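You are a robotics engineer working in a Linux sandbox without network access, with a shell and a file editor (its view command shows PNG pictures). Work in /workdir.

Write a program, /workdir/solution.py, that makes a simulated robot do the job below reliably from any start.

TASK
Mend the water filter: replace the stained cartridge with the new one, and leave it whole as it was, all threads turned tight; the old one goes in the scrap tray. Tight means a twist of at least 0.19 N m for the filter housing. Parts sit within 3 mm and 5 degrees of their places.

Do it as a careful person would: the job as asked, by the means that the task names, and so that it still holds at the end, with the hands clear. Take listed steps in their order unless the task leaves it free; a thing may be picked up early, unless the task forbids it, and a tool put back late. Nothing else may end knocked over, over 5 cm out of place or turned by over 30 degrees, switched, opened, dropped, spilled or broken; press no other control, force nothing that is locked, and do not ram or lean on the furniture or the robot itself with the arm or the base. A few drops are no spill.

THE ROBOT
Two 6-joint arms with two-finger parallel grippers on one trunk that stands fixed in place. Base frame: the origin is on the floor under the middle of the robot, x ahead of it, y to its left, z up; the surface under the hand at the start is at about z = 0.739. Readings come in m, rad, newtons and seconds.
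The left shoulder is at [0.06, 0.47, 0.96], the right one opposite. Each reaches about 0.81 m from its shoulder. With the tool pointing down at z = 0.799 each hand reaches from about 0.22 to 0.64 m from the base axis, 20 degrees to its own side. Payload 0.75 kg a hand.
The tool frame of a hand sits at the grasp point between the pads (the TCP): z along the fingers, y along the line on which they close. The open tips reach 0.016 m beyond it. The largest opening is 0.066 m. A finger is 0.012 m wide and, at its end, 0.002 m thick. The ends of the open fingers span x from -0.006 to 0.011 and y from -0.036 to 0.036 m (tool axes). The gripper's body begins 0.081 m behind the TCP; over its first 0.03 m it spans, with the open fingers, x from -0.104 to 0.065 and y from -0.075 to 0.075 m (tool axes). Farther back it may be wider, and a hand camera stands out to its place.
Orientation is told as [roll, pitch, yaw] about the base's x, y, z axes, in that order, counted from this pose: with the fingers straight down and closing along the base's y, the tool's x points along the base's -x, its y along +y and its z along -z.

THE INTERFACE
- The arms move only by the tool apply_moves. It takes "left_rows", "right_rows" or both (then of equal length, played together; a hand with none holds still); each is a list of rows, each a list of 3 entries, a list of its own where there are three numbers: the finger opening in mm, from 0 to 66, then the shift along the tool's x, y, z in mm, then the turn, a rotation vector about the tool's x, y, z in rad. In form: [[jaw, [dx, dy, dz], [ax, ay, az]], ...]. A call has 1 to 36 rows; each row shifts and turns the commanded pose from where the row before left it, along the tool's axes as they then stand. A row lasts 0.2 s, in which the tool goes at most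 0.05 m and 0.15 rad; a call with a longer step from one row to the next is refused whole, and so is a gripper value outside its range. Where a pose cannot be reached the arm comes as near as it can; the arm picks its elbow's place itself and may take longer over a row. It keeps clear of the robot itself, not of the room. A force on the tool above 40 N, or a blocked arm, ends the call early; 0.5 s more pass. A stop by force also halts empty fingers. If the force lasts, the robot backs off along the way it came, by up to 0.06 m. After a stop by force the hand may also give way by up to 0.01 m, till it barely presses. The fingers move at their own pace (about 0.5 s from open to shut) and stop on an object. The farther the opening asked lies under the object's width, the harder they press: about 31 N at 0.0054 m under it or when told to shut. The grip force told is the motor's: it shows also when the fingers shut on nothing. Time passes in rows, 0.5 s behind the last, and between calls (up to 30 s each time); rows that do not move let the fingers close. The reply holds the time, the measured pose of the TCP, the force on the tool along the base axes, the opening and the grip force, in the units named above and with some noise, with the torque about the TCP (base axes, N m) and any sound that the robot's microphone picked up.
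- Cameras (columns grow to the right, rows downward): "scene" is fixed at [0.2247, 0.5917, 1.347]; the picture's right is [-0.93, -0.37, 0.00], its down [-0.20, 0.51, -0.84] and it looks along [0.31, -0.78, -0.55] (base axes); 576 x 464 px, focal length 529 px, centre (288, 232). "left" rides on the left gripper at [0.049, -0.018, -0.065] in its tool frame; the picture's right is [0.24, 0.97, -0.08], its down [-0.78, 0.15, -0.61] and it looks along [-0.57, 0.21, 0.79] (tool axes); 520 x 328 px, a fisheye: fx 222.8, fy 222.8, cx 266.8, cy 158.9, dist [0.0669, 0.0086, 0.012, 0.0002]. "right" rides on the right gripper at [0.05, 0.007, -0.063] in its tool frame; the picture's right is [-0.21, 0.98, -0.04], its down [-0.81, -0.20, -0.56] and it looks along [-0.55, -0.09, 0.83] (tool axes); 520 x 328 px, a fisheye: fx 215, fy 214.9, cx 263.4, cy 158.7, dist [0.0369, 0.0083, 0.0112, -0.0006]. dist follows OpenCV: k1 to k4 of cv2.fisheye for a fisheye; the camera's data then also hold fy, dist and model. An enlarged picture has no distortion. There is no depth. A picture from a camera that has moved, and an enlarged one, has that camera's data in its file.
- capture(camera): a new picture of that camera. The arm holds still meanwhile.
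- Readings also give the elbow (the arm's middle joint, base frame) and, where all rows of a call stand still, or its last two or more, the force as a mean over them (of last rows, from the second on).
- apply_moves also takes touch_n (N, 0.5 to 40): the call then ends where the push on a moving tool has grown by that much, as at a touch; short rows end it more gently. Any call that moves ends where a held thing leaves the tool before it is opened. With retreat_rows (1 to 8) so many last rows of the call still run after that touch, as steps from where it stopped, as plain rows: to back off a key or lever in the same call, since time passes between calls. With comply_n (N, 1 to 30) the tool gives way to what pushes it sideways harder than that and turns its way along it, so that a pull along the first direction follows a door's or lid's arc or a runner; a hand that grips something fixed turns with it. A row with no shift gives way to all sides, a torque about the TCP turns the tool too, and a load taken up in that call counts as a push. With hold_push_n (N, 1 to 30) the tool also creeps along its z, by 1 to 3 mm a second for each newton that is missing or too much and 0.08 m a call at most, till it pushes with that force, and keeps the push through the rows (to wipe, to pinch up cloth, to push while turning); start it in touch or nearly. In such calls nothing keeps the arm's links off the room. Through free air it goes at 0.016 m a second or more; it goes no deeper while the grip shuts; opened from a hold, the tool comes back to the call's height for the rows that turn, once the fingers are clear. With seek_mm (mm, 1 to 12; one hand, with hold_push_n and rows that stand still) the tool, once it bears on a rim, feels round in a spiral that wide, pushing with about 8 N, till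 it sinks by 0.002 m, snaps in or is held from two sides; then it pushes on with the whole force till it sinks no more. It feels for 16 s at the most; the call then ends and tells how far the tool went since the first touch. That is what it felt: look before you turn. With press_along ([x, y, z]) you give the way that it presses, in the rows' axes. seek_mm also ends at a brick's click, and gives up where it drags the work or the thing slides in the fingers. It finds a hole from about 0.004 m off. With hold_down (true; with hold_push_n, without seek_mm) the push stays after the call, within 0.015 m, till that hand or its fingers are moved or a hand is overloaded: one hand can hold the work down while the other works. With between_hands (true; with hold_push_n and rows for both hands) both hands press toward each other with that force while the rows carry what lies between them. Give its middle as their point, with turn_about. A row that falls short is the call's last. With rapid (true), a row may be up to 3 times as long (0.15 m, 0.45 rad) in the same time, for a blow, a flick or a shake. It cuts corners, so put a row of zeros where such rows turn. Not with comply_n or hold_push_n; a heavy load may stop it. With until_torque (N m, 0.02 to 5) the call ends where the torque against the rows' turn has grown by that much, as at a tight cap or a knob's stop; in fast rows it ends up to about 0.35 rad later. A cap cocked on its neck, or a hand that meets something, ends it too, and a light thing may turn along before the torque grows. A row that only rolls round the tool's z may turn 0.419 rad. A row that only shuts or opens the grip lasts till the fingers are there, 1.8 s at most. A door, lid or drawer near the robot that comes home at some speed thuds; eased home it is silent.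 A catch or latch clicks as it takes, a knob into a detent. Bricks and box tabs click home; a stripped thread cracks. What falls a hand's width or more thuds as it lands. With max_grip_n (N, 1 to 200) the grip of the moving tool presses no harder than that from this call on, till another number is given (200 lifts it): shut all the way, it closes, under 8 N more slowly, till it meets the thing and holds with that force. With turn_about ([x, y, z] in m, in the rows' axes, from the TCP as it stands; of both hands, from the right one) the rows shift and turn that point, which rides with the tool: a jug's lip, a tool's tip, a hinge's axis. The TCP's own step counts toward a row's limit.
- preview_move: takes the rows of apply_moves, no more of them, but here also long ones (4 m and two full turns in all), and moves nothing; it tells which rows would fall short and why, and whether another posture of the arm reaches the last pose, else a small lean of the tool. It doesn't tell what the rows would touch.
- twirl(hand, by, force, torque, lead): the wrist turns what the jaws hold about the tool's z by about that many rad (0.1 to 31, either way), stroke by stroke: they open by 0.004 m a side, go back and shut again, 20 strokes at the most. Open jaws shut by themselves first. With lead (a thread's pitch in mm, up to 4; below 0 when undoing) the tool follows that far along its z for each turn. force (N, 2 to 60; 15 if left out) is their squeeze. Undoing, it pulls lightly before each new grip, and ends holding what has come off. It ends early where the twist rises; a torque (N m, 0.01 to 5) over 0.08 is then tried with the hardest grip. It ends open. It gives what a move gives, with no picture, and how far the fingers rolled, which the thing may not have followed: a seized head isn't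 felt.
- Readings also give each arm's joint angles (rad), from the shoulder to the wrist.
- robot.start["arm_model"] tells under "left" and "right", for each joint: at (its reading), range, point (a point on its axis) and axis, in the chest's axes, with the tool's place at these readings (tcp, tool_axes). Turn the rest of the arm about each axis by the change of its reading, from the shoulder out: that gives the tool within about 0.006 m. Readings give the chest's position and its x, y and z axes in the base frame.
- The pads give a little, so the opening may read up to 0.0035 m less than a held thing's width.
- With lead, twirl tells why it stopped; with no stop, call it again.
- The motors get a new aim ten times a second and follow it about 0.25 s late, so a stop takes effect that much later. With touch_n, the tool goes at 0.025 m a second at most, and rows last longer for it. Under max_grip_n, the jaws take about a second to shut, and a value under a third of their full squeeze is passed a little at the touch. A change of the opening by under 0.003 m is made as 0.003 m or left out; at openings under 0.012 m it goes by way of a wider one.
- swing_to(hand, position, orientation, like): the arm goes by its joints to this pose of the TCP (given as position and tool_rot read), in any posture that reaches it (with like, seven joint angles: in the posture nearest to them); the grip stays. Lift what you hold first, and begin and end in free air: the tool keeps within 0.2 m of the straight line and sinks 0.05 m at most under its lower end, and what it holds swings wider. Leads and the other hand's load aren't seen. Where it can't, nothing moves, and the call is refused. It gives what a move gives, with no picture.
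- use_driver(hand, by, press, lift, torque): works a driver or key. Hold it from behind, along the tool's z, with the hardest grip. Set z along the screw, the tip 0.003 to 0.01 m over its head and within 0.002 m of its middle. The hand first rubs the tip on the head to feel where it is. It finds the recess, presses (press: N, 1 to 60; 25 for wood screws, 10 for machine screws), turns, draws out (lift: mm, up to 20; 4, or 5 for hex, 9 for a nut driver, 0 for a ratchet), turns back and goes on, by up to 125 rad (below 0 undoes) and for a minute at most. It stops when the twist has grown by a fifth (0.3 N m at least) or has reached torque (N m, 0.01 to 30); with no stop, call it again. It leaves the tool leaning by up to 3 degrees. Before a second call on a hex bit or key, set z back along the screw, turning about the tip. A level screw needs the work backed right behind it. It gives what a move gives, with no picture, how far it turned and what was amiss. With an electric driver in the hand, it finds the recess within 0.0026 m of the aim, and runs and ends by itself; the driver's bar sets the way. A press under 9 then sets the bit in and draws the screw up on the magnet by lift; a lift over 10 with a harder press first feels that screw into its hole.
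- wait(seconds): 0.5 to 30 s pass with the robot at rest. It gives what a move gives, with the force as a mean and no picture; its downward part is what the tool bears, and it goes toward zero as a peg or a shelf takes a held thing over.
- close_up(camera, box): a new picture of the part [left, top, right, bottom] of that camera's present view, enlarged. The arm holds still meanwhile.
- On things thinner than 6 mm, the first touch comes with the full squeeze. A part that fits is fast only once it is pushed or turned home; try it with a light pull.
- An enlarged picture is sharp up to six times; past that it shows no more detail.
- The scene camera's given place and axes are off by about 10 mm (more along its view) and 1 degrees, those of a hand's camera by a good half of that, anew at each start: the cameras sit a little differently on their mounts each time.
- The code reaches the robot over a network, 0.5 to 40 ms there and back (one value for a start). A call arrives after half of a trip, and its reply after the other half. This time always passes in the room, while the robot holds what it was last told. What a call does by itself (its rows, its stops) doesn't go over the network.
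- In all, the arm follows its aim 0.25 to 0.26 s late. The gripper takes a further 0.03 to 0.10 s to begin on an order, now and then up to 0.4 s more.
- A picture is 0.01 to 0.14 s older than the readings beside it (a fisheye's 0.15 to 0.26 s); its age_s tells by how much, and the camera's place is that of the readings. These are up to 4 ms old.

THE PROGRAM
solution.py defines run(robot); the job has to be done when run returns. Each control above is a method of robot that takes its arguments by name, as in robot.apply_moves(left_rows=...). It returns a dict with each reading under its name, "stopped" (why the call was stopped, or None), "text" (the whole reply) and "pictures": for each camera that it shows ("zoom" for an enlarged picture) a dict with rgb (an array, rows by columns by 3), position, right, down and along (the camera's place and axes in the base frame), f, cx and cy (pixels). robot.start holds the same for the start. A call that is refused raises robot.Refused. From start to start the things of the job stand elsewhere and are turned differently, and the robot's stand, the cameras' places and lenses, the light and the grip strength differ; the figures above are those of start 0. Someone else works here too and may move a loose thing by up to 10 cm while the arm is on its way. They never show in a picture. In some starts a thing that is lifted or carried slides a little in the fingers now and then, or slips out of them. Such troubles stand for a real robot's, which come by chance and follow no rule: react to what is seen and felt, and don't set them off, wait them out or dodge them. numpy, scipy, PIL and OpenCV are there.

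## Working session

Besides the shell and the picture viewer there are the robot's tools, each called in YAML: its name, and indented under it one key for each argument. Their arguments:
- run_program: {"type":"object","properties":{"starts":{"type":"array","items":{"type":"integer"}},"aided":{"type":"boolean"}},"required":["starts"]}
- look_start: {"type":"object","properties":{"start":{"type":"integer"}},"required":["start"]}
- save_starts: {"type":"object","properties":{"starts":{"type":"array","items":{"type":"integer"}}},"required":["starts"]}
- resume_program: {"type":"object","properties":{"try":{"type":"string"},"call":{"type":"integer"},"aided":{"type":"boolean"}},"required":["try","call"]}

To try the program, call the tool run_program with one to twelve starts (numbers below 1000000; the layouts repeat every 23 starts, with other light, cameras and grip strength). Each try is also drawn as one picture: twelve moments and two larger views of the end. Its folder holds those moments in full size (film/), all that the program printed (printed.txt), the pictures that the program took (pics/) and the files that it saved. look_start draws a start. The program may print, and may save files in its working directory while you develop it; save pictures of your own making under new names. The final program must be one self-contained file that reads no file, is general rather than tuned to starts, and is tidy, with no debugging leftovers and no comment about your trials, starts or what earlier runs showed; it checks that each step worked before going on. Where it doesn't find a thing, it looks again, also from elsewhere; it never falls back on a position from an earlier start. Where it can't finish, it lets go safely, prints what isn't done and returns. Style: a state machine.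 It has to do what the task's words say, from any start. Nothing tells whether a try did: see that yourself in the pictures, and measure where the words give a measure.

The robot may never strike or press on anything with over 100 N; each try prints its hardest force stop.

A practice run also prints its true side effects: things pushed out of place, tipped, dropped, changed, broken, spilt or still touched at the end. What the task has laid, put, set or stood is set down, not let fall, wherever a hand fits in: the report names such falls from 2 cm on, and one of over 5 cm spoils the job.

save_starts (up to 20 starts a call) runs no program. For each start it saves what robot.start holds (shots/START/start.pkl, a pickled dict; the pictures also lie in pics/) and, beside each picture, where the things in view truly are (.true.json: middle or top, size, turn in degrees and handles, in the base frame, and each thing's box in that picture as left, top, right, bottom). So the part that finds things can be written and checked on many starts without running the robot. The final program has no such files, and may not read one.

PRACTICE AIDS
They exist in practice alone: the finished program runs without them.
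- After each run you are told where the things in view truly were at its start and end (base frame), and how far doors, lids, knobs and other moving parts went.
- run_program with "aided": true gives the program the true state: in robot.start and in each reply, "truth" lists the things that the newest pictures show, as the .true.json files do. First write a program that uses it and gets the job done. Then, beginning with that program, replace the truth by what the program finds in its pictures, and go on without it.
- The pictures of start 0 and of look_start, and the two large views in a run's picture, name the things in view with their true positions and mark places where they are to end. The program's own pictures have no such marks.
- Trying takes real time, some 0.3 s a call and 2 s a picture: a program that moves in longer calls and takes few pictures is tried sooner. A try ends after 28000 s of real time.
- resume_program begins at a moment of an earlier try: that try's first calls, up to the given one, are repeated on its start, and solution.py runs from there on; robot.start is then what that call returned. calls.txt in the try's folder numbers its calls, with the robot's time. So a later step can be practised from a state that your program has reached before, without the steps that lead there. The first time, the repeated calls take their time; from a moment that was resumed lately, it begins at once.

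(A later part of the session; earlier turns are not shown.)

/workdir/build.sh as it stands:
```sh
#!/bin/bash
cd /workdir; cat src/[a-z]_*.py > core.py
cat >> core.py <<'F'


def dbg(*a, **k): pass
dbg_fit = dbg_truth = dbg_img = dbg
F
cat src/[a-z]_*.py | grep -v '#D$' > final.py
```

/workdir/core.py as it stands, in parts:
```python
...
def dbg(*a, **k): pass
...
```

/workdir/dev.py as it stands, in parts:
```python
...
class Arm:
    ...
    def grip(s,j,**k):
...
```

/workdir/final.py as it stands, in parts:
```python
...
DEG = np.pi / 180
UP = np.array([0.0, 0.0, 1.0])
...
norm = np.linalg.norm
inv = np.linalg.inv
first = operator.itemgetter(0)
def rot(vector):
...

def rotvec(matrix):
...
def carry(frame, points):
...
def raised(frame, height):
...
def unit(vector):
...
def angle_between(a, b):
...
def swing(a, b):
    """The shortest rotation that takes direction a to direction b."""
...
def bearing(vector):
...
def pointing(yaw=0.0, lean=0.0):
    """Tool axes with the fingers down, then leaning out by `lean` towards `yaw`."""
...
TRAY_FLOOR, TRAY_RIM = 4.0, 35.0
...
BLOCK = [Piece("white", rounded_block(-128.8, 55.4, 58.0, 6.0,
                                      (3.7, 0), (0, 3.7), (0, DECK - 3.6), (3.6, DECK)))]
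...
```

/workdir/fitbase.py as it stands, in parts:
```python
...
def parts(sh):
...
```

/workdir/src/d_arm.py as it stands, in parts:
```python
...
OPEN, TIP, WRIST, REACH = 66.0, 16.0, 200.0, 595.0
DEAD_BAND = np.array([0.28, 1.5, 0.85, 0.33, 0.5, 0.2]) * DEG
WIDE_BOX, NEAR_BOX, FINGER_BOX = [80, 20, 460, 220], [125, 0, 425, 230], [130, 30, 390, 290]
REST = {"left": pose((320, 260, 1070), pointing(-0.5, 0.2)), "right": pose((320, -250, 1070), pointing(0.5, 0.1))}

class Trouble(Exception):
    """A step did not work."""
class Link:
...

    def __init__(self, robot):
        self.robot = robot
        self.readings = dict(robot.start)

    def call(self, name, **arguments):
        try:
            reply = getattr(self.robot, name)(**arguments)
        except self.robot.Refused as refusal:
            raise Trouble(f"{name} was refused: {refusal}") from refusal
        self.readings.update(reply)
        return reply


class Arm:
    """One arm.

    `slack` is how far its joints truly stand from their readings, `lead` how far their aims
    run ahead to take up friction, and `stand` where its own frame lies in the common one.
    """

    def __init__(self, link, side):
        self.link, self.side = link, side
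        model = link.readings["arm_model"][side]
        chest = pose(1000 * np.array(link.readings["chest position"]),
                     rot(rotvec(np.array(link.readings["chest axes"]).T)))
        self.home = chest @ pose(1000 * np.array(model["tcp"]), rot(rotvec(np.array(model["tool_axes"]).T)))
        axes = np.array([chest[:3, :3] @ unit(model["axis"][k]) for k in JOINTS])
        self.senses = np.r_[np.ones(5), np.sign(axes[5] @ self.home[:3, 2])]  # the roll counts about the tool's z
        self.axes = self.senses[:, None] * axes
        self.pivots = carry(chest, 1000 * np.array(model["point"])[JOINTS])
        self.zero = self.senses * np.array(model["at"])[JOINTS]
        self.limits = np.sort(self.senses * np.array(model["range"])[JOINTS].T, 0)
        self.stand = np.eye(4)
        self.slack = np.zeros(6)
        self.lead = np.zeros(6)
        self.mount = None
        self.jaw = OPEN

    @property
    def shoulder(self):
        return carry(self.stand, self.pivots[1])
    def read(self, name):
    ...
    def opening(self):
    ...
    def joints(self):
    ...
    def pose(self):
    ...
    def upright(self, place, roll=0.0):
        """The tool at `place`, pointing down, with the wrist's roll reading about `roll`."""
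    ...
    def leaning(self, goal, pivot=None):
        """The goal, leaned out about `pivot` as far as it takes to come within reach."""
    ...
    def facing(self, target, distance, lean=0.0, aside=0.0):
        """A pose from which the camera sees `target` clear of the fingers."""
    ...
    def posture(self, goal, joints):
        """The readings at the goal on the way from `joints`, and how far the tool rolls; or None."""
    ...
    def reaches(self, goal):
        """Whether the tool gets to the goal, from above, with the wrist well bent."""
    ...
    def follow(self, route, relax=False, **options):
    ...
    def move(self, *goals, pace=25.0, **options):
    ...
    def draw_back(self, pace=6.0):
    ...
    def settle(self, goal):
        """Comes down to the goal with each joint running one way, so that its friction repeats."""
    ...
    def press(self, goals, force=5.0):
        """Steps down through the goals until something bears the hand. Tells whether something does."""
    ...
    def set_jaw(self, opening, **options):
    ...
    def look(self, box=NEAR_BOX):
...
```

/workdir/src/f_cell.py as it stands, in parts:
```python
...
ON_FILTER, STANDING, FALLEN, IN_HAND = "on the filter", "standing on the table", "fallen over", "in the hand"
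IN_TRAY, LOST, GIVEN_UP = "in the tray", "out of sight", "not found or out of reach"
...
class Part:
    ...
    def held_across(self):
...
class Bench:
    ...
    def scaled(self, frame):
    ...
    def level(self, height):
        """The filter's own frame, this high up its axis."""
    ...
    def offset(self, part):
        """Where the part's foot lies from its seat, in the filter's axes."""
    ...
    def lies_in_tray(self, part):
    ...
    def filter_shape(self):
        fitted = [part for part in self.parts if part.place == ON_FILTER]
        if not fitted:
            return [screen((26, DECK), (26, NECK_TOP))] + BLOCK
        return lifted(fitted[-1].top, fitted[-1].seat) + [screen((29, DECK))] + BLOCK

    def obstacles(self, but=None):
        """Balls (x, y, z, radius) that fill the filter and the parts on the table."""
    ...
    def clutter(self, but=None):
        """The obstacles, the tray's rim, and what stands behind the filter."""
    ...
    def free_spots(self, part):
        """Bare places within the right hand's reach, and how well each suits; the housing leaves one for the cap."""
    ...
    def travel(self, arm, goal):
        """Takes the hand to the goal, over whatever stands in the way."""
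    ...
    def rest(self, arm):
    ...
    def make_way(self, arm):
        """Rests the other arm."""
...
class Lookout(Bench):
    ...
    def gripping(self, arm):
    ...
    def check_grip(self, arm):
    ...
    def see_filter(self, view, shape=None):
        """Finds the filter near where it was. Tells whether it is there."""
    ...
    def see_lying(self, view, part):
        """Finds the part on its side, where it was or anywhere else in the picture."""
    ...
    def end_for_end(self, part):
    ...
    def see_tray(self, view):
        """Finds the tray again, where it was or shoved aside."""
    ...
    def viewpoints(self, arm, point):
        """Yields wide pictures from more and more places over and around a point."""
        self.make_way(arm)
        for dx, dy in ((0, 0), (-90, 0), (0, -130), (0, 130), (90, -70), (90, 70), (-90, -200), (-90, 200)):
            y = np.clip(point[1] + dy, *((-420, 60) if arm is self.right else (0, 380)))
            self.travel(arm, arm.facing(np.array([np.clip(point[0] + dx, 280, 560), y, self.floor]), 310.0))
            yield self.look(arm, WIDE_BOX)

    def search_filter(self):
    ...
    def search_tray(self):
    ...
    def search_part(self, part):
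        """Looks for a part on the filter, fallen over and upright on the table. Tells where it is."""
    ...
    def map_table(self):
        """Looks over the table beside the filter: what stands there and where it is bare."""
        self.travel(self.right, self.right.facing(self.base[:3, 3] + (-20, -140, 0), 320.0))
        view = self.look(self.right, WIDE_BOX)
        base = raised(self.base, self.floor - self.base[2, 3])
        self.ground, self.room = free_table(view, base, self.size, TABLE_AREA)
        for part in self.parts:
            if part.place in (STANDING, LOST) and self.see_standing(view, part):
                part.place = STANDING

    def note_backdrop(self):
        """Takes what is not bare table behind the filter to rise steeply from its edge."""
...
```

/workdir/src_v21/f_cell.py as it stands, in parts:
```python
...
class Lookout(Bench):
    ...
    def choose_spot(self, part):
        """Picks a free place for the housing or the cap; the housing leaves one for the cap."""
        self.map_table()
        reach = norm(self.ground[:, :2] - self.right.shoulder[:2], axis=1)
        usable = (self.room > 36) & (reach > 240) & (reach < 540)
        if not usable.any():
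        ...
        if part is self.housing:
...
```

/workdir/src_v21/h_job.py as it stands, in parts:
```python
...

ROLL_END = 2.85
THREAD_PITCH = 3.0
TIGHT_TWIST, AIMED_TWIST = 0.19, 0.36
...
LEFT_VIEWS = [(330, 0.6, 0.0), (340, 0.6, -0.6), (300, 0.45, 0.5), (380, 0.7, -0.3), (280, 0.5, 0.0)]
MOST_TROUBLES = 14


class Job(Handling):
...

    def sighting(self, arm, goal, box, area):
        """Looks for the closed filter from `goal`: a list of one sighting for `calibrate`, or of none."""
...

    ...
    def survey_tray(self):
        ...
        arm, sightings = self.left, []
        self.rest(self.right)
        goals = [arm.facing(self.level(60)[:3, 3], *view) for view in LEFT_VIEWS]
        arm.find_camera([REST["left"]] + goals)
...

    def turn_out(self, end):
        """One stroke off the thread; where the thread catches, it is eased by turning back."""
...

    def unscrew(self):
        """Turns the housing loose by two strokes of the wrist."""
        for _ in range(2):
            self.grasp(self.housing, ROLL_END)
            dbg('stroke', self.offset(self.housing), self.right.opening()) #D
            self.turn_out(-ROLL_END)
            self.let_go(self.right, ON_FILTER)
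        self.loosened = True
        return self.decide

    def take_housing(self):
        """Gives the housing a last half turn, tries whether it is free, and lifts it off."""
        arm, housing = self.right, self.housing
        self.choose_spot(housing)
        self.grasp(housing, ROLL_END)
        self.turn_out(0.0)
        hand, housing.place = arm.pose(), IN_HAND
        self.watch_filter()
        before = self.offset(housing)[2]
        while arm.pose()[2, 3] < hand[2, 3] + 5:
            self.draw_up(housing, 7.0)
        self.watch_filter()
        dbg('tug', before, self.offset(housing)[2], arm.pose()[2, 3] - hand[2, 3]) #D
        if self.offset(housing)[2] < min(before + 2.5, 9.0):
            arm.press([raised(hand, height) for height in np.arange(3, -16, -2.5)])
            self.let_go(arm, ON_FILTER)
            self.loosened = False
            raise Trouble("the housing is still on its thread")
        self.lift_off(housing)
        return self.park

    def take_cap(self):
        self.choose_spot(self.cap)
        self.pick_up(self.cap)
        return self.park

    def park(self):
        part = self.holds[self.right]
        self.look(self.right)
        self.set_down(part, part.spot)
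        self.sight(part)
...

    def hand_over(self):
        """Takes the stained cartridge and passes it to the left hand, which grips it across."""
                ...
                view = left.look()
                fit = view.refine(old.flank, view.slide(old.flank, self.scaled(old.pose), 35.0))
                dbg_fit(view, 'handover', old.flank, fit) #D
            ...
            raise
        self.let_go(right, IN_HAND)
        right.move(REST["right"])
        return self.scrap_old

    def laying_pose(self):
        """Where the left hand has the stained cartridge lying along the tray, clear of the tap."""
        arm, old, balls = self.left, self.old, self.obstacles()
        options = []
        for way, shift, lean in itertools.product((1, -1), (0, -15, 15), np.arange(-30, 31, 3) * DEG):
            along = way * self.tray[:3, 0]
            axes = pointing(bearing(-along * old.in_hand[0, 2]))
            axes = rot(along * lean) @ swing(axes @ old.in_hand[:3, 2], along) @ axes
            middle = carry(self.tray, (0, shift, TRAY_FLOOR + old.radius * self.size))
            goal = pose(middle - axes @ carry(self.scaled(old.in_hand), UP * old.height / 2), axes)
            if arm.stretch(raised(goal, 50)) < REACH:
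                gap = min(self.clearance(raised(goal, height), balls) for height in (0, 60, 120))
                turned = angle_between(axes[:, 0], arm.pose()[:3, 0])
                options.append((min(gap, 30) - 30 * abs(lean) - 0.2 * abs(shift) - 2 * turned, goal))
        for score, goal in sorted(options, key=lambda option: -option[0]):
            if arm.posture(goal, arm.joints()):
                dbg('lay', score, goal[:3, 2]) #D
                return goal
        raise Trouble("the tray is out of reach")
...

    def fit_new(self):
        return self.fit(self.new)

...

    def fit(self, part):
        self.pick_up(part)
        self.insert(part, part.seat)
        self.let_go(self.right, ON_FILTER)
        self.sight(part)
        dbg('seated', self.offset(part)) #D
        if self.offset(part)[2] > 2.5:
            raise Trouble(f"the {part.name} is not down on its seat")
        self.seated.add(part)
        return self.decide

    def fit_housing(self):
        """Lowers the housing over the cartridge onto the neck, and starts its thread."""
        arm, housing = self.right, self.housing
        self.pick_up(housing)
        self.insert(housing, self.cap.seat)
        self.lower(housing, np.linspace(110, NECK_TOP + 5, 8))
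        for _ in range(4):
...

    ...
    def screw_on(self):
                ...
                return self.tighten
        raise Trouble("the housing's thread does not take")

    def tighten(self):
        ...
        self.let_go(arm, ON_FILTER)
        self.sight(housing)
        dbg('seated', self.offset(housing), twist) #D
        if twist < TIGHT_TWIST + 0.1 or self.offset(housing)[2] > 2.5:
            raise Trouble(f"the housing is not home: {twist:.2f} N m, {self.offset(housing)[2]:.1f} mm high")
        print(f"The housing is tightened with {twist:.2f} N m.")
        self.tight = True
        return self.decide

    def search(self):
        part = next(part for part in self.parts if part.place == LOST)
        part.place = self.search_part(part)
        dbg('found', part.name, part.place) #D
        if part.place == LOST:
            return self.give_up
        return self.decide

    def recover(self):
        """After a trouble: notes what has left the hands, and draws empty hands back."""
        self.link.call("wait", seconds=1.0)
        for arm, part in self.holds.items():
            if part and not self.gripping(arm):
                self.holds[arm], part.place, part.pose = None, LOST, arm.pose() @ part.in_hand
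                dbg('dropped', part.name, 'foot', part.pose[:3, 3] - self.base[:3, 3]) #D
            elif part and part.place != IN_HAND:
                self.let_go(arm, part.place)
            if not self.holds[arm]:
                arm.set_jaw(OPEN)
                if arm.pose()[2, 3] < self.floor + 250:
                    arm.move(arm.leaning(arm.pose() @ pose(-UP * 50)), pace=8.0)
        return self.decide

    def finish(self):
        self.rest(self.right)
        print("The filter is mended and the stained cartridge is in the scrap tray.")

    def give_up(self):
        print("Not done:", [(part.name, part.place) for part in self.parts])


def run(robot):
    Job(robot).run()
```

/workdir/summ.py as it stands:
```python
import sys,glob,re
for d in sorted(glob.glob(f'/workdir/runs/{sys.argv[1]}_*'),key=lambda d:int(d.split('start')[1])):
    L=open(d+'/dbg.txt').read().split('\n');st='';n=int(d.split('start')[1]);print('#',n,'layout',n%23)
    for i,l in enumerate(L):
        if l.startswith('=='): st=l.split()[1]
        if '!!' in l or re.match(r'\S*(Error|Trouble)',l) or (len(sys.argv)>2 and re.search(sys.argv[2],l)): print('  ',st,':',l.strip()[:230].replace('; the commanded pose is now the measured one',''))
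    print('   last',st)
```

```bash
cd /workdir && cat > src/g_hands.py <<'EOF'

# ---------------------------------------------------------------- handling


def crowding(gaps):
    return np.maximum(15 - gaps, 0).sum()


def best_reached(arm, options):
    """Of options (score, pose, ...), the best whose pose the arm reaches; or None."""
    return next((option for option in sorted(options, key=first, reverse=True) if arm.reaches(option[1])), None)


class Handling(Lookout):
    """Taking, setting down and fitting the parts."""

    def grip_pose(self, part, roll):
        """Where the right hand holds an upright part from above."""
        hand = self.right.upright(carry(self.scaled(part.pose), UP * part.grip), roll)
        axes = swing(UP, part.pose[:3, 2]) @ hand[:3, :3]
        return self.right.leaning(pose(hand[:3, 3] - axes[:, 0], axes))

    def cross_pose(self, part, frame, share, tilt, lean, aside, back=0.0):
        """Where a hand is, `back` from its grip across a part that lies at `frame`, with its camera to the foot."""
        axis = frame[:3, 2]
        side = rot(axis * lean) @ unit(np.cross(UP, axis))
        place = carry(self.scaled(frame), UP * part.height * share)
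        return pose(place, np.c_[-axis, side, np.cross(side, axis)]) @ pose((0, aside, -5 - back), rot([0, tilt, 0]))

    def holding_pose(self, part, frame, roll=0.0):
        """Where the right hand is when the part that it holds stands at `frame`."""
        hand = self.right.upright(frame[:3, 3], roll)
        held = hand @ part.in_hand
        return pose(frame[:3, 3], swing(held[:3, 2], frame[:3, 2])) @ pose(-held[:3, 3]) @ hand

    def sight(self, arm, part):
        """Finds the part under the hand; if it is not there, it counts as lost."""
        see = {ON_FILTER: self.see_fitted, STANDING: self.see_standing, FALLEN: self.see_lying}[part.place]
        if not see(self.look(arm, LONG_BOX if part.place == FALLEN else NEAR_BOX), part):
            part.place = LOST
            raise Trouble(f"the {part.name} is not seen where it was")

    def hover(self, part, roll=0.0):
        """Looks at an upright part from close above."""
        arm = self.right
        self.make_way(arm)
        if part.place == ON_FILTER:
            high = 0 if part.pose is None else np.clip(self.offset(part)[2] - 8, 0, 15)
            part.pose = self.level(part.seat + 4 + high)
        self.travel(arm, arm.leaning(arm.upright(self.along(part, 1) + UP * 45, arm.joints()[5].clip(-2.9, 2.9))))
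        if abs(arm.joints()[5] - roll) > 0.2:
            arm.roll(roll - arm.joints()[5])
        self.sight(arm, part)

    def centre(self, arm, part, aim):
        """Brings the hand by eye to the pose that `aim` gives for the part. Tells how much deeper it ends."""
        for slack in np.arange(10) * 0.2 + (0.7 if part is self.housing else 2.0 if part.place == FALLEN else 1.0):
            miss = inv(aim()) @ arm.pose()
            dbg('  grasp miss', miss[:3, 3], rotvec(miss[:3, :3]) / DEG) #D
            if norm(miss[:3, 3] * (0.7, 1, 0.2)) < slack and norm(miss[:2, 2]) < slack * DEG:
                return miss[2, 3]
            if norm(miss[:2, 3]) > 25 and part.place != FALLEN:
                self.travel(arm, arm.leaning(raised(aim(), 20)))
            else:
                arm.settle(aim())
            self.sight(arm, part)
        raise Trouble(f"the hand could not be centred over the {part.name}")

    def grasp(self, part, roll=0.0):
        """Centres the right hand over an upright part, comes down and shuts on it."""
        arm, clear = self.right, TIP + (part.height - part.grip) * self.size + 8
        self.hover(part, roll)
        deep = self.centre(arm, part, lambda: self.grip_pose(part, roll) @ pose(-UP * clear))
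        arm.move(pose(self.grip_pose(part, roll)[:3, 2] * (clear - deep)) @ arm.pose(), pace=4.0)
        self.shut(arm, part)

    def cross_grip(self, arm, part):
        """The best way to grip a lying part: (score, the hand's pose, the part's pose, settings); or None.

        The right hand tilts so that it can stand the part up. A hand that comes down `aside`
        first rolls the part off what it lies against.
        """
        slim, balls, options = part is not self.housing, self.clutter(but=part), []
        aside = OPEN / 2 + 3 - part.radius * self.size
        frames = [part.pose, self.end_for_end(part)] if slim else [part.pose]
        tilts = np.array([30, 20, 10] if arm is self.right else [0, 20, -20]) * DEG
        for frame, share, tilt, lean, way in itertools.product(
                frames, (0.5, 0.65, 0.8), tilts, np.arange(-12, 13, 6) * DEG, (0, 1, -1) if slim else [0]):
            settings = share, tilt, lean, way * aside
            goal = self.cross_pose(part, frame, share, tilt, lean, 1.8 * way * aside)
            gaps = self.gaps(goal, balls)
            if gaps.min() > -12:
                cost = 20 * abs(tilt - tilts[0]) + 30 * abs(lean) + 8 * abs(way) + 10 * abs(share - 0.6)
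                options.append((-crowding(gaps) - cost - 15 * (frame is not part.pose), goal, frame, settings))
        return best_reached(arm, options)

    def pick_up_across(self, arm, part, settings):
        """Centres a hand over a lying part, shuts on it and lifts it."""
        clear = part.radius * self.size + 20
        self.make_way(arm)
        self.travel(arm, arm.leaning(raised(self.cross_pose(part, part.pose, *settings, clear), 50)))
        self.sight(arm, part)
        self.centre(arm, part, lambda: self.cross_pose(part, part.pose, *settings, clear))
        *grip, aside = settings
        path = ((1, 21), (2.4, 21), (1.8, 21), (1.8, 0))
        arm.move(*[self.cross_pose(part, part.pose, *grip, aside * out, back) for out, back in path], pace=4.0)
        part.pose = pose(arm.pose()[:3, 1] * 1.8 * aside) @ part.pose
        self.shut(arm, part)
        part.place = IN_HAND
        arm.move(arm.leaning(raised(arm.pose(), 50)), pace=6.0)

    def shut(self, arm, part):
        arm.set_jaw(0, max_grip_n=part.squeeze)
        self.holds[arm], part.in_hand = part, inv(arm.pose()) @ part.pose
        self.check_grip(arm)

    def let_go(self, arm, place, opening=OPEN):
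        """Opens the hand and draws it back off the part."""
        part, self.holds[arm] = self.holds[arm], None
        part.pose, part.place = arm.pose() @ part.in_hand, place
        arm.set_jaw(opening)
        arm.draw_back()

    def draw_up(self, part, rise):
        """Draws the held part up along the filter's axis."""
        arm, hand, pivot = self.right, self.right.pose(), self.level(part.entry)[:3, 3]
        arm.move(*[arm.leaning(pose(self.base[:3, 2] * height) @ hand, pivot)
                   for height in np.linspace(0, rise, int(rise / 10) + 2)[1:]], pace=5.0)

    def lift_off(self, part):
        """Draws the held part off the filter, keeping it on the axis by eye."""
        part.place, part.pose = IN_HAND, self.right.pose() @ part.in_hand
        start = part.seat + self.offset(part)[2] / self.size + 20
        self.draw_up(part, 20.0)
        for height in np.arange(part.entry + 27, start + 5, -20.0)[::-1]:
            self.watch_filter()
            dbg('  lift', self.offset(part)) #D
            self.right.move(self.over_filter(part, height), pace=4.0)

    def pick_up(self, part):
        """Takes an upright part, and sees how it sits in the hand."""
        if self.holds[self.right] is not part:
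            self.grasp(part)
        if part.place == ON_FILTER or norm(self.offset(part)[:2]) < 15 and self.offset(part)[2] < part.entry - part.seat:
            self.lift_off(part)
        elif part.place == STANDING:
            part.place = IN_HAND
            self.right.move(self.right.leaning(raised(self.right.pose(), 25)), pace=6.0)
        self.look(self.right)

    def touch_down(self, arm, goal):
        """Lowers what the hand holds, from just over the goal, until it is borne."""
        arm.move(raised(goal, 14), pace=6.0)
        if not arm.press([raised(goal, height) for height in np.arange(11, -28, -2.5)]):
            raise Trouble(f"the {self.holds[arm].name} met nothing to stand on")

    def set_down(self, part):
        """Stands the part that the right hand holds on the best free spot of the table."""
        arm, (spots, scores) = self.right, self.free_spots(part)
        spot, roll = pose(spots[scores.argmax()]), 0.0
        if part.held_across():
            balls, options = self.clutter(), []
            for k, roll in itertools.product(np.argsort(scores)[::-1][:60:3], np.arange(-180, 180, 15) * DEG):
                goal = self.holding_pose(part, pose(spots[k]), roll)
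                gaps = np.minimum(self.gaps(goal, balls), self.gaps(goal @ pose(-UP * 50), balls))
                options.append((scores[k] - crowding(gaps - 15) - 5 * abs(abs(roll) - 1.4), goal, pose(spots[k]), roll))
            best = best_reached(arm, options)
            if not best:
                raise Trouble(f"there is no room to stand the {part.name} up")
            spot, roll = best[2:]
            dbg('stand', best[0], roll, arm.posture(best[1], arm.joints())) #D
        dbg('spot', part.name, spot[:3, 3], scores.max()) #D
        self.travel(arm, raised(self.holding_pose(part, spot, roll), 35))
        self.look(arm)
        self.touch_down(arm, self.holding_pose(part, spot, roll))
        self.let_go(arm, STANDING)

    def laying_pose(self, frame):
        """Where the left hand has the stained cartridge lying along the frame's x, clear of the tap."""
        arm, old, balls, options = self.left, self.old, self.obstacles(), []
        for way, shift, lean in itertools.product((1, -1), (0, -15, 15), np.arange(-30, 31, 3) * DEG):
            along = way * frame[:3, 0]
            axes = pointing(bearing(-along * old.in_hand[0, 2]))
            axes = rot(along * lean) @ swing(axes @ old.in_hand[:3, 2], along) @ axes
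            middle = carry(frame, (0, shift, old.radius * self.size))
            goal = pose(middle - axes @ carry(self.scaled(old.in_hand), UP * old.height / 2), axes)
            cost = 30 * abs(lean) + 0.2 * abs(shift) + 2 * angle_between(axes[:, 0], arm.pose()[:3, 0])
            options.append((min(self.gaps(goal, balls).min(), 30) - cost, goal))
        best = best_reached(arm, options)
        if not best:
            raise Trouble("the tray is out of reach")
        dbg('lay', best[0], best[1][:3, 2]) #D
        return best[1]

    def lay_down(self, frame):
        """Lays the stained cartridge from the left hand onto the frame's middle."""
        arm, goal = self.left, self.laying_pose(frame)
        self.travel(arm, arm.leaning(raised(goal, 200)))
        arm.move(raised(goal, 70), pace=15.0)
        arm.move(raised(goal, 45), pace=6.0)
        self.touch_down(arm, goal)
        self.let_go(arm, LOST, arm.opening() + 10)
        arm.move(arm.leaning(raised(arm.pose(), 100)))
        arm.set_jaw(OPEN)

    def over_filter(self, part, height):
        """The hand's pose that has the held part's foot at this height on the filter's axis."""
        return self.right.leaning(self.holding_pose(part, self.level(height)),
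                                  self.level(max(height, part.entry))[:3, 3])

    def watch_filter(self):
        """Sees the held part and the filter in one picture."""
        view = self.look(self.right)
        return self.see_filter(view) or self.see_filter(view, BLOCK)

    def line_up(self, part, height, settle=True):
        """Brings the held part's foot onto the filter's axis by eye."""
        for slack in 0.8 + 0.2 * np.arange(8):
            if not self.watch_filter():
                raise Trouble("the filter is not seen under the hand")
            goal = self.over_filter(part, height)
            miss = inv(goal @ part.in_hand) @ part.pose
            dbg('  line up', miss[:3, 3], rotvec(miss[:3, :3]) / DEG, 'in hand', part.in_hand[:3, 3]) #D
            if norm(miss[:3, 3] * (1, 1, 0.25)) < slack and norm(miss[:2, 2]) < 1.5 * DEG:
                return
            if settle:
                self.right.settle(goal)
            else:
                self.right.move(goal, pace=1.0)

    def lower(self, part, heights, force=5.0):
        """Lowers the held part along the filter's axis. Tells at what height its foot ends."""
        self.right.press([self.over_filter(part, height) for height in heights], force)
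        self.watch_filter()
        dbg('lowered', self.offset(part), round(angle_between(part.pose[:3, 2], self.base[:3, 2]) / DEG, 1)) #D
        return part.seat + self.offset(part)[2] / self.size

    def insert(self, part, depth):
        """Sets the held part onto the filter until its foot is down at `depth`."""
        arm = self.right
        self.travel(arm, self.over_filter(part, part.entry + 35))
        if not self.watch_filter():
            self.search_filter()
            self.travel(arm, self.over_filter(part, part.entry + 35))
        for _ in range(4):
            self.line_up(part, part.entry + 5)
            height = self.lower(part, np.arange(part.entry - 2, depth - 16, -3.0))
            if depth + 2.5 < height < part.entry - 4:
                height = self.lower(part, np.arange(height - 2, depth - 10, -2.0), 10.0)
            if height < depth + 2.5:
                return
            self.lift_off(part)
        raise Trouble(f"the {part.name} does not go onto the filter")

EOF
python - <<'EOF'
import re
p='/workdir/src/d_arm.py'; s=open(p).read()
s=s.replace('''WIDE_BOX, NEAR_BOX, FINGER_BOX = [80, 20, 460, 220], [125, 0, 425, 230], [130, 30, 390, 290]
''','''WIDE_BOX, NEAR_BOX = [80, 20, 460, 220], [125, 0, 425, 230]
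LONG_BOX, FINGER_BOX = [110, 0, 430, 290], [130, 30, 390, 290]
''')
open(p,'w').write(s)

p='/workdir/src/h_job.py'; s=open(p).read()
def swap(a,b,new):
    global s
    i=s.index(a); j=s.index(b,i); s=s[:i]+new+s[j:]
s=s.replace('ROLL_END = 2.85\n','ROLL_START, ROLL_END, ROLL_LIMIT = 2.65, 2.85, 3.0\n')
s=s.replace('MOST_TROUBLES = 14\n','TRAY_VIEWS = [(-10, -125, 250), (-10, 110, 250), (-10, -170, 280), (-10, 160, 280), (-10, 0, 300)]\nMOST_TROUBLES = 14\n')
swap('    def __init__(self, robot):','    def sighting(','''    def __init__(self, robot):
        super().__init__(robot)
        self.surveyed = self.closing = self.tight = False
        self.strokes_out, self.troubles = 3, 0
        self.seated = set()

    def run(self):
        state = self.decide
        while state:
            dbg('\\n==', state.__name__, self.link.readings['t']) if state != self.decide else 0 #D
            try:
                state = state()
            except (Trouble, ValueError, cv2.error) as trouble:
                print(f"{state.__name__}: {trouble}")
                dbg('Trouble', trouble if isinstance(trouble, Trouble) else __import__('traceback').format_exc()) #D
                self.troubles += 1
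                state = self.recover if self.troubles < MOST_TROUBLES + 4 else self.report
            dbg_truth() #D

    def decide(self):
        """Chooses the next step from where the parts are."""
        old, new, cap, housing = self.parts
        places, held = [part.place for part in self.parts], self.holds[self.right]
        if self.troubles >= MOST_TROUBLES or GIVEN_UP in places[1:]:
            return self.withdraw
        if not self.surveyed:
            return self.survey
        if self.tray is None:
            return self.survey_tray
        if self.holds[self.left]:
            return self.scrap_old
        if held and held.held_across():
            return self.park
        if LOST in places:
            return self.search
        if FALLEN in places:
            return self.take_fallen
        if housing.place == ON_FILTER and not self.closing:
            return self.unscrew if self.strokes_out else self.take_housing
        if held is housing and cap not in self.seated or held is cap and new not in self.seated:
            return self.park
        if cap.place == ON_FILTER and new not in self.seated:
            return self.take_cap
        if old.place not in (IN_TRAY, GIVEN_UP):
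            return self.hand_over
        if housing.place == ON_FILTER:
            return self.withdraw if self.tight else self.screw_on
        return self.fit_new if new not in self.seated else self.fit_cap if cap not in self.seated else self.fit_housing

''')
s=s.replace('''        self.map_table()
        self.surveyed = True''','''        self.map_table()
        self.note_backdrop()
        self.surveyed = True''')
s=s.replace('''        self.rest(self.right)
        goals = [arm.facing''','''        self.make_way(arm)
        goals = [arm.facing''')
swap('    def turn_out(','    def hand_over(','''    def unscrew(self):
        """Turns the housing back by one stroke of the wrist; where it catches, it is eased the other way."""
        arm = self.right
        self.grasp(self.housing, ROLL_START)
        dbg('stroke', self.offset(self.housing), self.right.opening()) #D
        for limit in (0.45, 0.55, 0.7, 0.9, 1.2):
            angle = -ROLL_END - arm.joints()[5]
            if not arm.roll(angle, pace=0.12, sink=THREAD_PITCH * angle / (2 * np.pi), until_torque=limit):
                break
            dbg('caught', arm.joints()[5], arm.read('torque')) #D
            arm.roll(min(0.4, ROLL_LIMIT - arm.joints()[5]), pace=0.1, sink=-1.0, until_torque=1.0)
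        self.let_go(arm, ON_FILTER)
        self.strokes_out -= 1
        return self.decide

    def take_housing(self):
        """Tries with a light pull whether the housing is off its thread, and lifts it off."""
        arm, housing = self.right, self.housing
        self.map_table()
        self.grasp(housing)
        self.watch_filter()
        hand, before = arm.pose(), self.offset(housing)[2]
        route = arm.route([arm.leaning(raised(hand, 30), self.level(housing.entry)[:3, 3])], 3.5)
        for step in range(1, len(route)):
            arm.follow(route[step - 1:step + 1])
            if arm.pose()[2, 3] > hand[2, 3] + 5:
                break
        self.watch_filter()
        dbg('tug', before, self.offset(housing)[2], arm.pose()[2, 3] - hand[2, 3], step) #D
        if self.offset(housing)[2] < min(before + 2.5, 10.0):
            arm.follow(route[step::-1])
            self.strokes_out = 1
            raise Trouble("the housing is still on its thread")
        self.lift_off(housing)
        return self.park

    def take_cap(self):
        self.map_table()
        self.pick_up(self.cap)
        return self.park

    def park(self):
        part = self.holds[self.right]
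        if not part.held_across():
            self.pick_up(part)
        self.set_down(part)
        self.hover(part)
        return self.decide

''')
swap('        self.let_go(right, IN_HAND)','    def fit_new(','''        self.let_go(right, IN_HAND)
        return self.scrap_old

    def scrap_old(self):
        """Looks past the stained cartridge for the tray, lays it in, and sees that it lies there."""
        arm, old = self.left, self.old
        self.make_way(arm)
        axes = pointing(bearing(-self.laying_pose(self.tray)[:3, 0]))
        goals = [arm.leaning(pose(self.tray[:3, 3] - axes @ view, axes), self.tray[:3, 3]) for view in TRAY_VIEWS]
        for goal in sorted(goals[:2], key=arm.stretch) + goals[2:]:
            self.travel(arm, goal)
            if self.see_tray(self.look(arm, WIDE_BOX)):
                break
        else:
            self.search_tray()
        self.lay_down(raised(self.tray, TRAY_FLOOR))
        view = self.look(arm, LONG_BOX)
        if self.see_tray(view) and self.see_lying(view, old):
            old.place = IN_TRAY if self.lies_in_tray(old) else FALLEN
        return self.decide

''')
swap('    def fit(self, part):','    def fit_housing(','''    def fit(self, part):
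        """Sets the part onto the filter, unless it is there, and sees that it is down on its seat."""
        for _ in range(3):
            if part.place == ON_FILTER:
                self.hover(part)
                dbg('seated', self.offset(part)) #D
                if self.offset(part)[2] < 2.5:
                    self.seated.add(part)
                    return self.decide
            self.pick_up(part)
            self.insert(part, part.seat)
            self.let_go(self.right, ON_FILTER)
        raise Trouble(f"the {part.name} is not down on its seat")

''')
s=s.replace('''        self.pick_up(housing)
        self.insert(housing''','''        self.pick_up(housing)
        self.closing = True
        self.insert(housing''')
s=s.replace('''        raise Trouble("the housing's thread does not take")''','''        self.closing = False
        raise Trouble("the housing's thread does not take")''')
s=s.replace('''        self.sight(housing)
        dbg('seated', self.offset(housing), twist) #D
        if twist < TIGHT_TWIST + 0.1 or self.offset(housing)[2] > 2.5:
            raise Trouble(f"the housing is not home: {twist:.2f} N m, {self.offset(housing)[2]:.1f} mm high")
        print(f"The housing is tightened with {twist:.2f} N m.")
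        self.tight = True
''','''        self.sight(arm, housing)
        dbg('seated', self.offset(housing), twist) #D
        if twist < TIGHT_TWIST + 0.1:
            raise Trouble(f"the housing took only {twist:.2f} N m")
        if self.offset(housing)[2] > 2.5:
            self.closing, self.strokes_out = False, 3
            raise Trouble(f"the housing binds {self.offset(housing)[2]:.1f} mm over its seat")
        print(f"The housing is tightened with {twist:.2f} N m.")
        self.tight = True
        if self.old.place == GIVEN_UP:
            self.old.place = LOST
''')
swap('    def search(self):','def run(robot):','''    def search(self):
        part = next(part for part in self.parts if part.place == LOST)
        self.seated.discard(part)
        part.place = self.search_part(part)
        dbg('found', part.name, part.place, part.pose is not None and (self.along(part, 0.5), part.pose[:3, 2])) #D
        return self.decide

    def take_fallen(self):
        """Picks up a part that lies on its side; what stands too near it is moved first."""
        part = next(part for part in self.parts if part.place == FALLEN)
        arms = [self.left, self.right] if part is self.old else [self.right]
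        grips = [(arm, self.cross_grip(arm, part)) for arm in arms]
        dbg('grips', [(arm.side, grip and (round(grip[0], 1), grip[2] is part.pose, np.round(grip[3], 2))) for arm, grip in grips]) #D
        grips = [(grip[0] + 25 * (arm is self.left), arm, *grip[2:]) for arm, grip in grips if grip]
        if grips:
            _, arm, part.pose, settings = max(grips, key=first)
            self.pick_up_across(arm, part, settings)
            return self.decide
        for other in self.parts:
            if other.place == STANDING and norm((other.pose[:3, 3] - self.along(part, 0.5))[:2]) < 110:
                self.troubles += 1
                self.map_table()
                self.pick_up(other)
                return self.park
        part.place = GIVEN_UP
        return self.decide

    def recover(self):
        """After a trouble: notes what has left the hands, and draws empty hands back."""
        self.link.call("wait", seconds=1.0)
        for arm, part in self.holds.items():
            if part and not self.gripping(arm):
                self.holds[arm], part.place, part.pose = None, LOST, arm.pose() @ part.in_hand
                dbg('dropped', part.name, 'foot', part.pose[:3, 3] - self.base[:3, 3]) #D
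            elif part and part.place != IN_HAND:
                self.holds[arm] = None
        if self.housing.place != IN_HAND:
            self.seated.discard(self.cap)
        for arm, part in self.holds.items():
            if not part:
                arm.set_jaw(OPEN)
                if arm.pose()[2, 3] < self.floor + 250 or arm is self.left and self.holds[self.right] is self.old:
                    arm.draw_back(8.0)
        if self.surveyed and not self.holds[self.left]:
            self.rest(self.left)
        return self.decide

    def withdraw(self):
        """Sets down whatever the hands still hold, and takes them clear."""
        if self.holds[self.right]:
            return self.park
        if self.holds[self.left]:
            self.make_way(self.left)
            self.lay_down(pose((self.base[0, 3], self.base[1, 3] + 250, self.floor)))
        if self.surveyed:
            self.rest(self.right)
            self.rest(self.left)
        return self.report

    def report(self):
        if self.tight and self.old.place == IN_TRAY:
            print("The filter is mended and the stained cartridge is in the scrap tray.")
            return None
        if not self.tight:
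            print("Not done: the filter is not closed tight over the new cartridge.")
        if self.old.place != IN_TRAY:
            print("Not done: the stained cartridge is not in the scrap tray.")
        for part in self.parts:
            print(f"The {part.name} is {part.place}.")
        return None


''')
open(p,'w').write(s)
p='/workdir/src/f_cell.py'; s=open(p).read()
s=s.replace('''        fitted = [part for part in self.parts if part.place == ON_FILTER]''','''        fitted = [part for part in self.parts if part.place == ON_FILTER and part is not self.holds[self.right]]''')
s=s.replace('''        self.travel(self.right, self.right.facing(self.base[:3, 3] + (-20, -140, 0), 320.0))''','''        self.make_way(self.right)
        self.travel(self.right, self.right.facing(self.base[:3, 3] + (-20, -140, 0), 320.0))''')
open(p,'w').write(s)
EOF
./build.sh && python -m pyflakes final.py; python -c "import core"; cp devsol.py solution.py
```

```text
python3.13: No module named pyflakes
```

run_program:
  starts: [115,117,119,121,123,126]
  aided: true

```text
start 115: the program ran to its end; ended at 278 s after 205 calls; force stops 0; side effects: wf old is still touched; picture: runs/022_start115/film.png
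truly, at the start (base frame, m): new cartridge middle [0.537, -0.31, 0.793], turned -6.0 degrees; filter housing middle [0.458, -0.142, 0.838], turned -104.0 degrees; stained cartridge middle [0.458, -0.142, 0.826], turned -104.0 degrees; scrap top [0.566, 0.132, 0.743], turned -92.0 degrees; water filter middle [0.481, -0.087, 0.835], turned -104.0 degrees; scrap tray middle [0.566, 0.132, 0.757], turned -92.0 degrees
truly, at the end (base frame, m): new cartridge middle [0.537, -0.31, 0.793], turned -6.0 degrees; centring cap middle [0.371, -0.278, 0.75], turned -114.0 degrees; filter housing middle [0.468, -0.41, 0.804], turned 87.0 degrees; stained cartridge middle [0.397, 0.078, 1.011], turned -37.0 degrees; scrap top [0.566, 0.132, 0.743], turned -92.0 degrees; water filter middle [0.481, -0.087, 0.835], turned -104.0 degrees; scrap tray middle [0.566, 0.132, 0.757], turned -92.0 degrees; leaflet middle [0.777, 0.004, 0.865], turned -92.0 degrees; top nut middle [0.442, 0.422, 0.749], turned -125.0 degrees
FAILED AttributeError("'Part' object has no attribute 'flank'")

start 117: the program ran to its end; ended at 281 s after 207 calls; force stops 0; side effects: wf old is still touched; picture: runs/022_start117/film.png
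truly, at the start (base frame, m): new cartridge middle [0.56, -0.259, 0.79], turned -85.0 degrees; filter housing middle [0.45, -0.116, 0.835], turned -67.0 degrees; stained cartridge middle [0.45, -0.116, 0.823], turned -67.0 degrees; scrap top [0.432, 0.159, 0.741], turned -95.0 degrees; scrap tray middle [0.432, 0.159, 0.755], turned -95.0 degrees; water filter middle [0.434, -0.058, 0.832], turned -67.0 degrees; top nut middle [0.378, 0.392, 0.746], turned -107.0 degrees
truly, at the end (base frame, m): new cartridge middle [0.56, -0.259, 0.79], turned -85.0 degrees; centring cap middle [0.411, -0.351, 0.748], turned -89.0 degrees; filter housing middle [0.313, -0.197, 0.802], turned 160.0 degrees; stained cartridge middle [0.39, 0.076, 1.007], turned -18.0 degrees; scrap top [0.432, 0.159, 0.741], turned -95.0 degrees; water filter middle [0.434, -0.058, 0.832], turned -67.0 degrees; scrap tray middle [0.432, 0.159, 0.755], turned -95.0 degrees; top nut middle [0.378, 0.392, 0.746], turned -107.0 degrees
FAILED AttributeError("'Part' object has no attribute 'flank'")

start 119: the program ran to its end; ended at 261 s after 193 calls; force stops 0; side effects: wf old is still touched; picture: runs/022_start119/film.png
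truly, at the start (base frame, m): new cartridge middle [0.551, -0.317, 0.797], turned -87.0 degrees; filter housing middle [0.43, -0.136, 0.847], turned -104.0 degrees; stained cartridge middle [0.43, -0.136, 0.833], turned -104.0 degrees; scrap top [0.546, 0.155, 0.742], turned -92.0 degrees; water filter middle [0.455, -0.074, 0.843], turned -104.0 degrees; scrap tray middle [0.546, 0.155, 0.756], turned -92.0 degrees; sample bag middle [0.554, -0.589, 0.817]
truly, at the end (base frame, m): new cartridge middle [0.551, -0.317, 0.797], turned -87.0 degrees; centring cap middle [0.307, -0.274, 0.75], turned -107.0 degrees; filter housing middle [0.45, -0.37, 0.81], turned 94.0 degrees; stained cartridge middle [0.403, 0.073, 1.022], turned -49.0 degrees; scrap top [0.546, 0.155, 0.742], turned -92.0 degrees; water filter middle [0.455, -0.074, 0.843], turned -104.0 degrees; scrap tray middle [0.546, 0.155, 0.756], turned -92.0 degrees; leaflet middle [0.779, -0.044, 0.866], turned -97.0 degrees
FAILED AttributeError("'Part' object has no attribute 'flank'")

start 121: the program ran to its end; ended at 300 s after 218 calls; force stops 0; side effects: wf old is still touched; picture: runs/022_start121/film.png
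truly, at the start (base frame, m): new cartridge middle [0.42, -0.335, 0.789], turned -47.0 degrees; filter housing middle [0.458, -0.097, 0.834], turned -90.0 degrees; stained cartridge middle [0.458, -0.097, 0.822], turned -90.0 degrees; scrap top [0.62, 0.22, 0.74], turned -95.0 degrees; water filter middle [0.466, -0.038, 0.831], turned -90.0 degrees; scrap tray middle [0.62, 0.22, 0.753], turned -95.0 degrees; leaflet middle [0.7, -0.127, 0.863], turned -76.0 degrees
truly, at the end (base frame, m): new cartridge middle [0.42, -0.335, 0.789], turned -47.0 degrees; centring cap middle [0.335, -0.208, 0.747], turned -89.0 degrees; filter housing middle [0.528, -0.264, 0.801], turned 112.0 degrees; stained cartridge middle [0.385, 0.082, 1.009], turned -31.0 degrees; scrap top [0.62, 0.22, 0.74], turned -95.0 degrees; water filter middle [0.466, -0.038, 0.831], turned -90.0 degrees; scrap tray middle [0.62, 0.22, 0.753], turned -95.0 degrees; leaflet middle [0.7, -0.127, 0.863], turned -76.0 degrees
FAILED AttributeError("'Part' object has no attribute 'flank'")

start 123: the program ran to its end; ended at 381 s after 257 calls; force stops 0; side effects: wf old is still touched; picture: runs/022_start123/film.png
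truly, at the start (base frame, m): new cartridge middle [0.425, -0.164, 0.782], turned -61.0 degrees; filter housing middle [0.426, -0.069, 0.825], turned -107.0 degrees; stained cartridge middle [0.426, -0.069, 0.814], turned -107.0 degrees; scrap top [0.539, 0.22, 0.734], turned -95.0 degrees; water filter middle [0.451, -0.017, 0.822], turned -107.0 degrees; scrap tray middle [0.539, 0.22, 0.748], turned -95.0 degrees
truly, at the end (base frame, m): new cartridge middle [0.425, -0.164, 0.782], turned -61.0 degrees; centring cap middle [0.563, -0.288, 0.741], turned -136.0 degrees; filter housing middle [0.355, -0.291, 0.793], turned 118.0 degrees; stained cartridge middle [0.396, 0.081, 0.993], turned -57.0 degrees; scrap top [0.539, 0.22, 0.734], turned -95.0 degrees; water filter middle [0.451, -0.017, 0.822], turned -107.0 degrees; scrap tray middle [0.539, 0.22, 0.748], turned -95.0 degrees; leaflet middle [0.727, 0.033, 0.863], turned -88.0 degrees
park: the right arm was stopped: stopped in row 17 (right hand): the held thing left the tool; the commanded pose is now the measured one
take_fallen: the right arm was stopped: stopped in row 7 (right hand): the held thing left the tool; the commanded pose is now the measured one
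FAILED AttributeError("'Part' object has no attribute 'flank'")

start 126: the program ran to its end; ended at 274 s after 203 calls; force stops 0; side effects: wf old is still touched; picture: runs/022_start126/film.png
truly, at the start (base frame, m): new cartridge middle [0.482, -0.308, 0.79], turned 85.0 degrees; centring cap middle [0.434, -0.108, 0.882], turned -100.0 degrees; filter housing middle [0.434, -0.108, 0.836], turned -100.0 degrees; stained cartridge middle [0.434, -0.108, 0.824], turned -100.0 degrees; scrap top [0.529, 0.176, 0.74], turned -83.0 degrees; water filter middle [0.452, -0.049, 0.833], turned -100.0 degrees; scrap tray middle [0.529, 0.176, 0.753], turned -83.0 degrees
truly, at the end (base frame, m): new cartridge middle [0.482, -0.308, 0.79], turned 85.0 degrees; centring cap middle [0.324, -0.005, 0.747], turned -83.0 degrees; filter housing middle [0.361, -0.352, 0.802], turned 103.0 degrees; stained cartridge middle [0.415, 0.067, 1.009], turned -42.0 degrees; scrap top [0.529, 0.176, 0.74], turned -83.0 degrees; water filter middle [0.452, -0.049, 0.833], turned -100.0 degrees; scrap tray middle [0.529, 0.176, 0.753], turned -83.0 degrees; leaflet middle [0.752, -0.119, 0.872], turned -89.0 degrees
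FAILED AttributeError("'Part' object has no attribute 'flank'")
```

```bash
cd /workdir && sed -i 's/old\.flank/STAINED_PLEATS/g' src/h_job.py && ./build.sh && python summ.py 022 'tug|caught' && awk '/== park/{f=1} f' runs/022_start123/dbg.txt | cut -c1-200 | head -90
```

```text
# 115 layout 0
   take_housing : tug 6.2362421324944535 12.279065332590562 5.673631627251098 4
   hand_over : AttributeError: 'Part' object has no attribute 'flank'
   last hand_over
# 117 layout 2
   take_housing : tug 6.915975109469173 11.577709083285981 5.278585092207209 3
   hand_over : AttributeError: 'Part' object has no attribute 'flank'
   last hand_over
# 119 layout 4
   take_housing : tug 6.316822360018477 13.747651209682886 7.269658663011683 5
   hand_over : AttributeError: 'Part' object has no attribute 'flank'
   last hand_over
# 121 layout 6
   take_housing : tug 5.525060776894293 13.400719364410293 7.740337707278854 3
   hand_over : AttributeError: 'Part' object has no attribute 'flank'
   last hand_over
# 123 layout 8
   take_housing : tug 5.196477642146988 13.47171739386954 8.54028741884224 4
   park : !! call 140 202.2 ['stopped in row 17 (right hand): the held thing left the tool']
   park : Trouble the right arm was stopped: stopped in row 17 (right hand): the held thing left the tool
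   take_fallen : !! call 159 234.4 ['stopped in row 7 (right hand): the held thing left the tool']
   take_fallen : Trouble the right arm was stopped: stopped in row 7 (right hand): the held thing left the tool
   hand_over : AttributeError: 'Part' object has no attribute 'flank'
   last hand_over
# 126 layout 11
   take_housing : tug 7.101458842664442 14.995840059364468 8.065431489398861 4
   hand_over : AttributeError: 'Part' object has no attribute 'flank'
   last hand_over
== park 196.6
    pic 36 held housing [1.  0.6] [86 25] 
spot housing [ 354.   -292.    731.86] 50.40000009536743
  !! call 140 202.2 ['stopped in row 17 (right hand): the held thing left the tool; the commanded pose is now the measured one']
Trouble the right arm was stopped: stopped in row 17 (right hand): the held thing left the tool; the commanded pose is now the measured one
   true filter housing [0.351, -0.193, 0.759] -36.0 90 [0.73, 0.788]

== recover 202.2
dropped housing foot [ -67.97 -214.87   38.23]

== search 207.9
    pic 37 search NONE
    pic 37 lying housing [1. 1.] [28 16] 
found housing fallen over (array([ 349.76, -193.56,  757.08]), array([ 0.04, -1.  ,  0.07]))

== take_fallen 210.5
grips [('right', (np.float64(-2.0), True, array([0.8 , 0.52, 0.  , 0.  ])))]
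    pic 38 lying housing [1.   0.93] [31 43] 
  grasp miss [ 23.49  -0.94 -41.13] [-0.39 -0.61  0.76]
    pic 39 lying housing [1.   0.89] [42 37] 
  grasp miss [ 2.96  0.34 -1.07] [-0.09 -0.86 -0.16]
    pic 40 lying housing [0.98 0.91] [43 33] 
  grasp miss [-0.46  0.9  -0.01] [ 0.05 -0.2   0.04]
  !! call 159 234.4 ['stopped in row 7 (right hand): the held thing left the tool; the commanded pose is now the measured one']
Trouble the right arm was stopped: stopped in row 7 (right hand): the held thing left the tool; the commanded pose is now the measured one
   true filter housing [0.342, -0.193, 0.759] -1.0 90 [0.725, 0.792]

== recover 234.4
dropped housing foot [-80.3  -66.08  61.13]

== search 240.2
    pic 41 search NONE
    pic 41 lying housing [1. 1.] [28 17] 
found housing fallen over (array([ 339.94, -194.7 ,  762.73]), array([-0.01, -1.  ,  0.06]))

== take_fallen 247.6
grips [('right', (np.float64(-0.5), True, array([0.65, 0.52, 0.  , 0.  ])))]
    pic 42 lying housing [1. 1.] [30 37] 
  grasp miss [ 27.96  -0.34 -47.5 ] [-0.19  0.99  0.59]
    pic 43 lying housing [1. 1.] [44 63] 
  grasp miss [ 0.1  -0.09 -0.07] [ 0.09 -1.11  0.04]
    pic 44 lying housing [1. 1.] [44 61] 
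  grasp miss [ 1.91 -1.    0.13] [ 0.06  0.22 -0.25]
    pic 45 lying housing [1. 1.] [43 61] 
  grasp miss [0.37 0.64 0.21] [-0.08 -0.31  0.06]
   true filter housing [0.341, -0.194, 0.806] -1.0 90 [0.773, 0.839]

== park 275.1
stand 49.94498479034617 -1.3089969389957472 (array([ 0.03,  0.57,  2.1 ,  1.09,  1.22, -2.63]), np.float64(-3.3850027270092675))
spot housing [ 354.   -292.    731.86] 50.40000009536743
-1.6/0.6 -2.1/1.0 -1.9/0.0 -1.6/0.4 -0.5/2.0 1.7/10.9     pic 47 top housingTrue [1.] [84] 
   true filter housing [0.355, -0.291, 0.793] 118.0 180 [0.73, 0.856]

== take_cap 306.5
    pic 48 top new cartridgeTrue [1.] [27] 
    pic 48 top housingTrue [1.] [44] 
    pic 49 filter [0.   0.98] [  0 142] 
    pic 49 top centring capTrue [0.   0.82] [ 0 94] 
  grasp miss [  1.04   0.49 -22.92] [0.4  0.58 1.56]
    pic 50 filter [0.   0.98] [  0 147] 
    pic 50 top centring capTrue [0.   0.86] [  0 111] 
  grasp miss [-0.71 -0.67 -2.41] [-0.09 -0.23  0.01]
    pic 51 held centring cap [0.   0.82] [  0 101] 
    pic 51 filter [0.   0.   0.98] [  0   0 144] 
  lift [ 2.19 -0.6  12.33]
    pic 52 held centring cap [0.   0.77] [  0 101] 
   true centring cap [0.426, -0.07, 0.901] -108.0 0 [0.89, 0.911]

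== park 325.8
    pic 53 held centring cap [0.   0.77] [  0 101] 
spot centring cap [ 558.   -292.    731.86] 48.0
    pic 54 held centring cap [0. 1.] [  0 100] 
-0.7/1.4 -1.1/1.4 -1.6/0.8 -1.6/0.6 -2.0/0.7 -0.0/3.1 2.1/4.9 4.5/8.7     pic 55 top centring capTrue [0.   0.82] [ 0 95] 
   true centring cap [0.563, -0.288, 0.741] -136.0 0 [0.73, 0.752]

== hand_over 346.4
    pic 56 filter [0.   0.98] [  0 147] 
    pic 56 top stained cartridgeTrue [1.] [47] 
  grasp miss [  3.15   0.24 -25.8 ] [ 0.83  0.09 -0.11]
    pic 57 filter [0.   0.98] [  0 159] 
    pic 57 top stained cartridgeTrue [0.97] [63] 
  grasp miss [-2.58 -1.99  2.42] [-0.25 -0.14 -0.03]
    pic 58 filter [0.   0.98] [  0 154] 
    pic 58 top stained cartridgeTrue [0.97] [60] 
  grasp miss [-0.87 -0.32 -1.06] [-0.06  0.14 -0.03]
    pic 59 held stained cartridge [1.   0.64] [48 25] 
   slid [-3.79  0.39  0.42]
    pic 59 filter [0.   0.99] [  0 155] 
  lift [ 0.11 -0.08  9.73]
    pic 60 held stained cartridge [1.   0.76] [48 25] 
```

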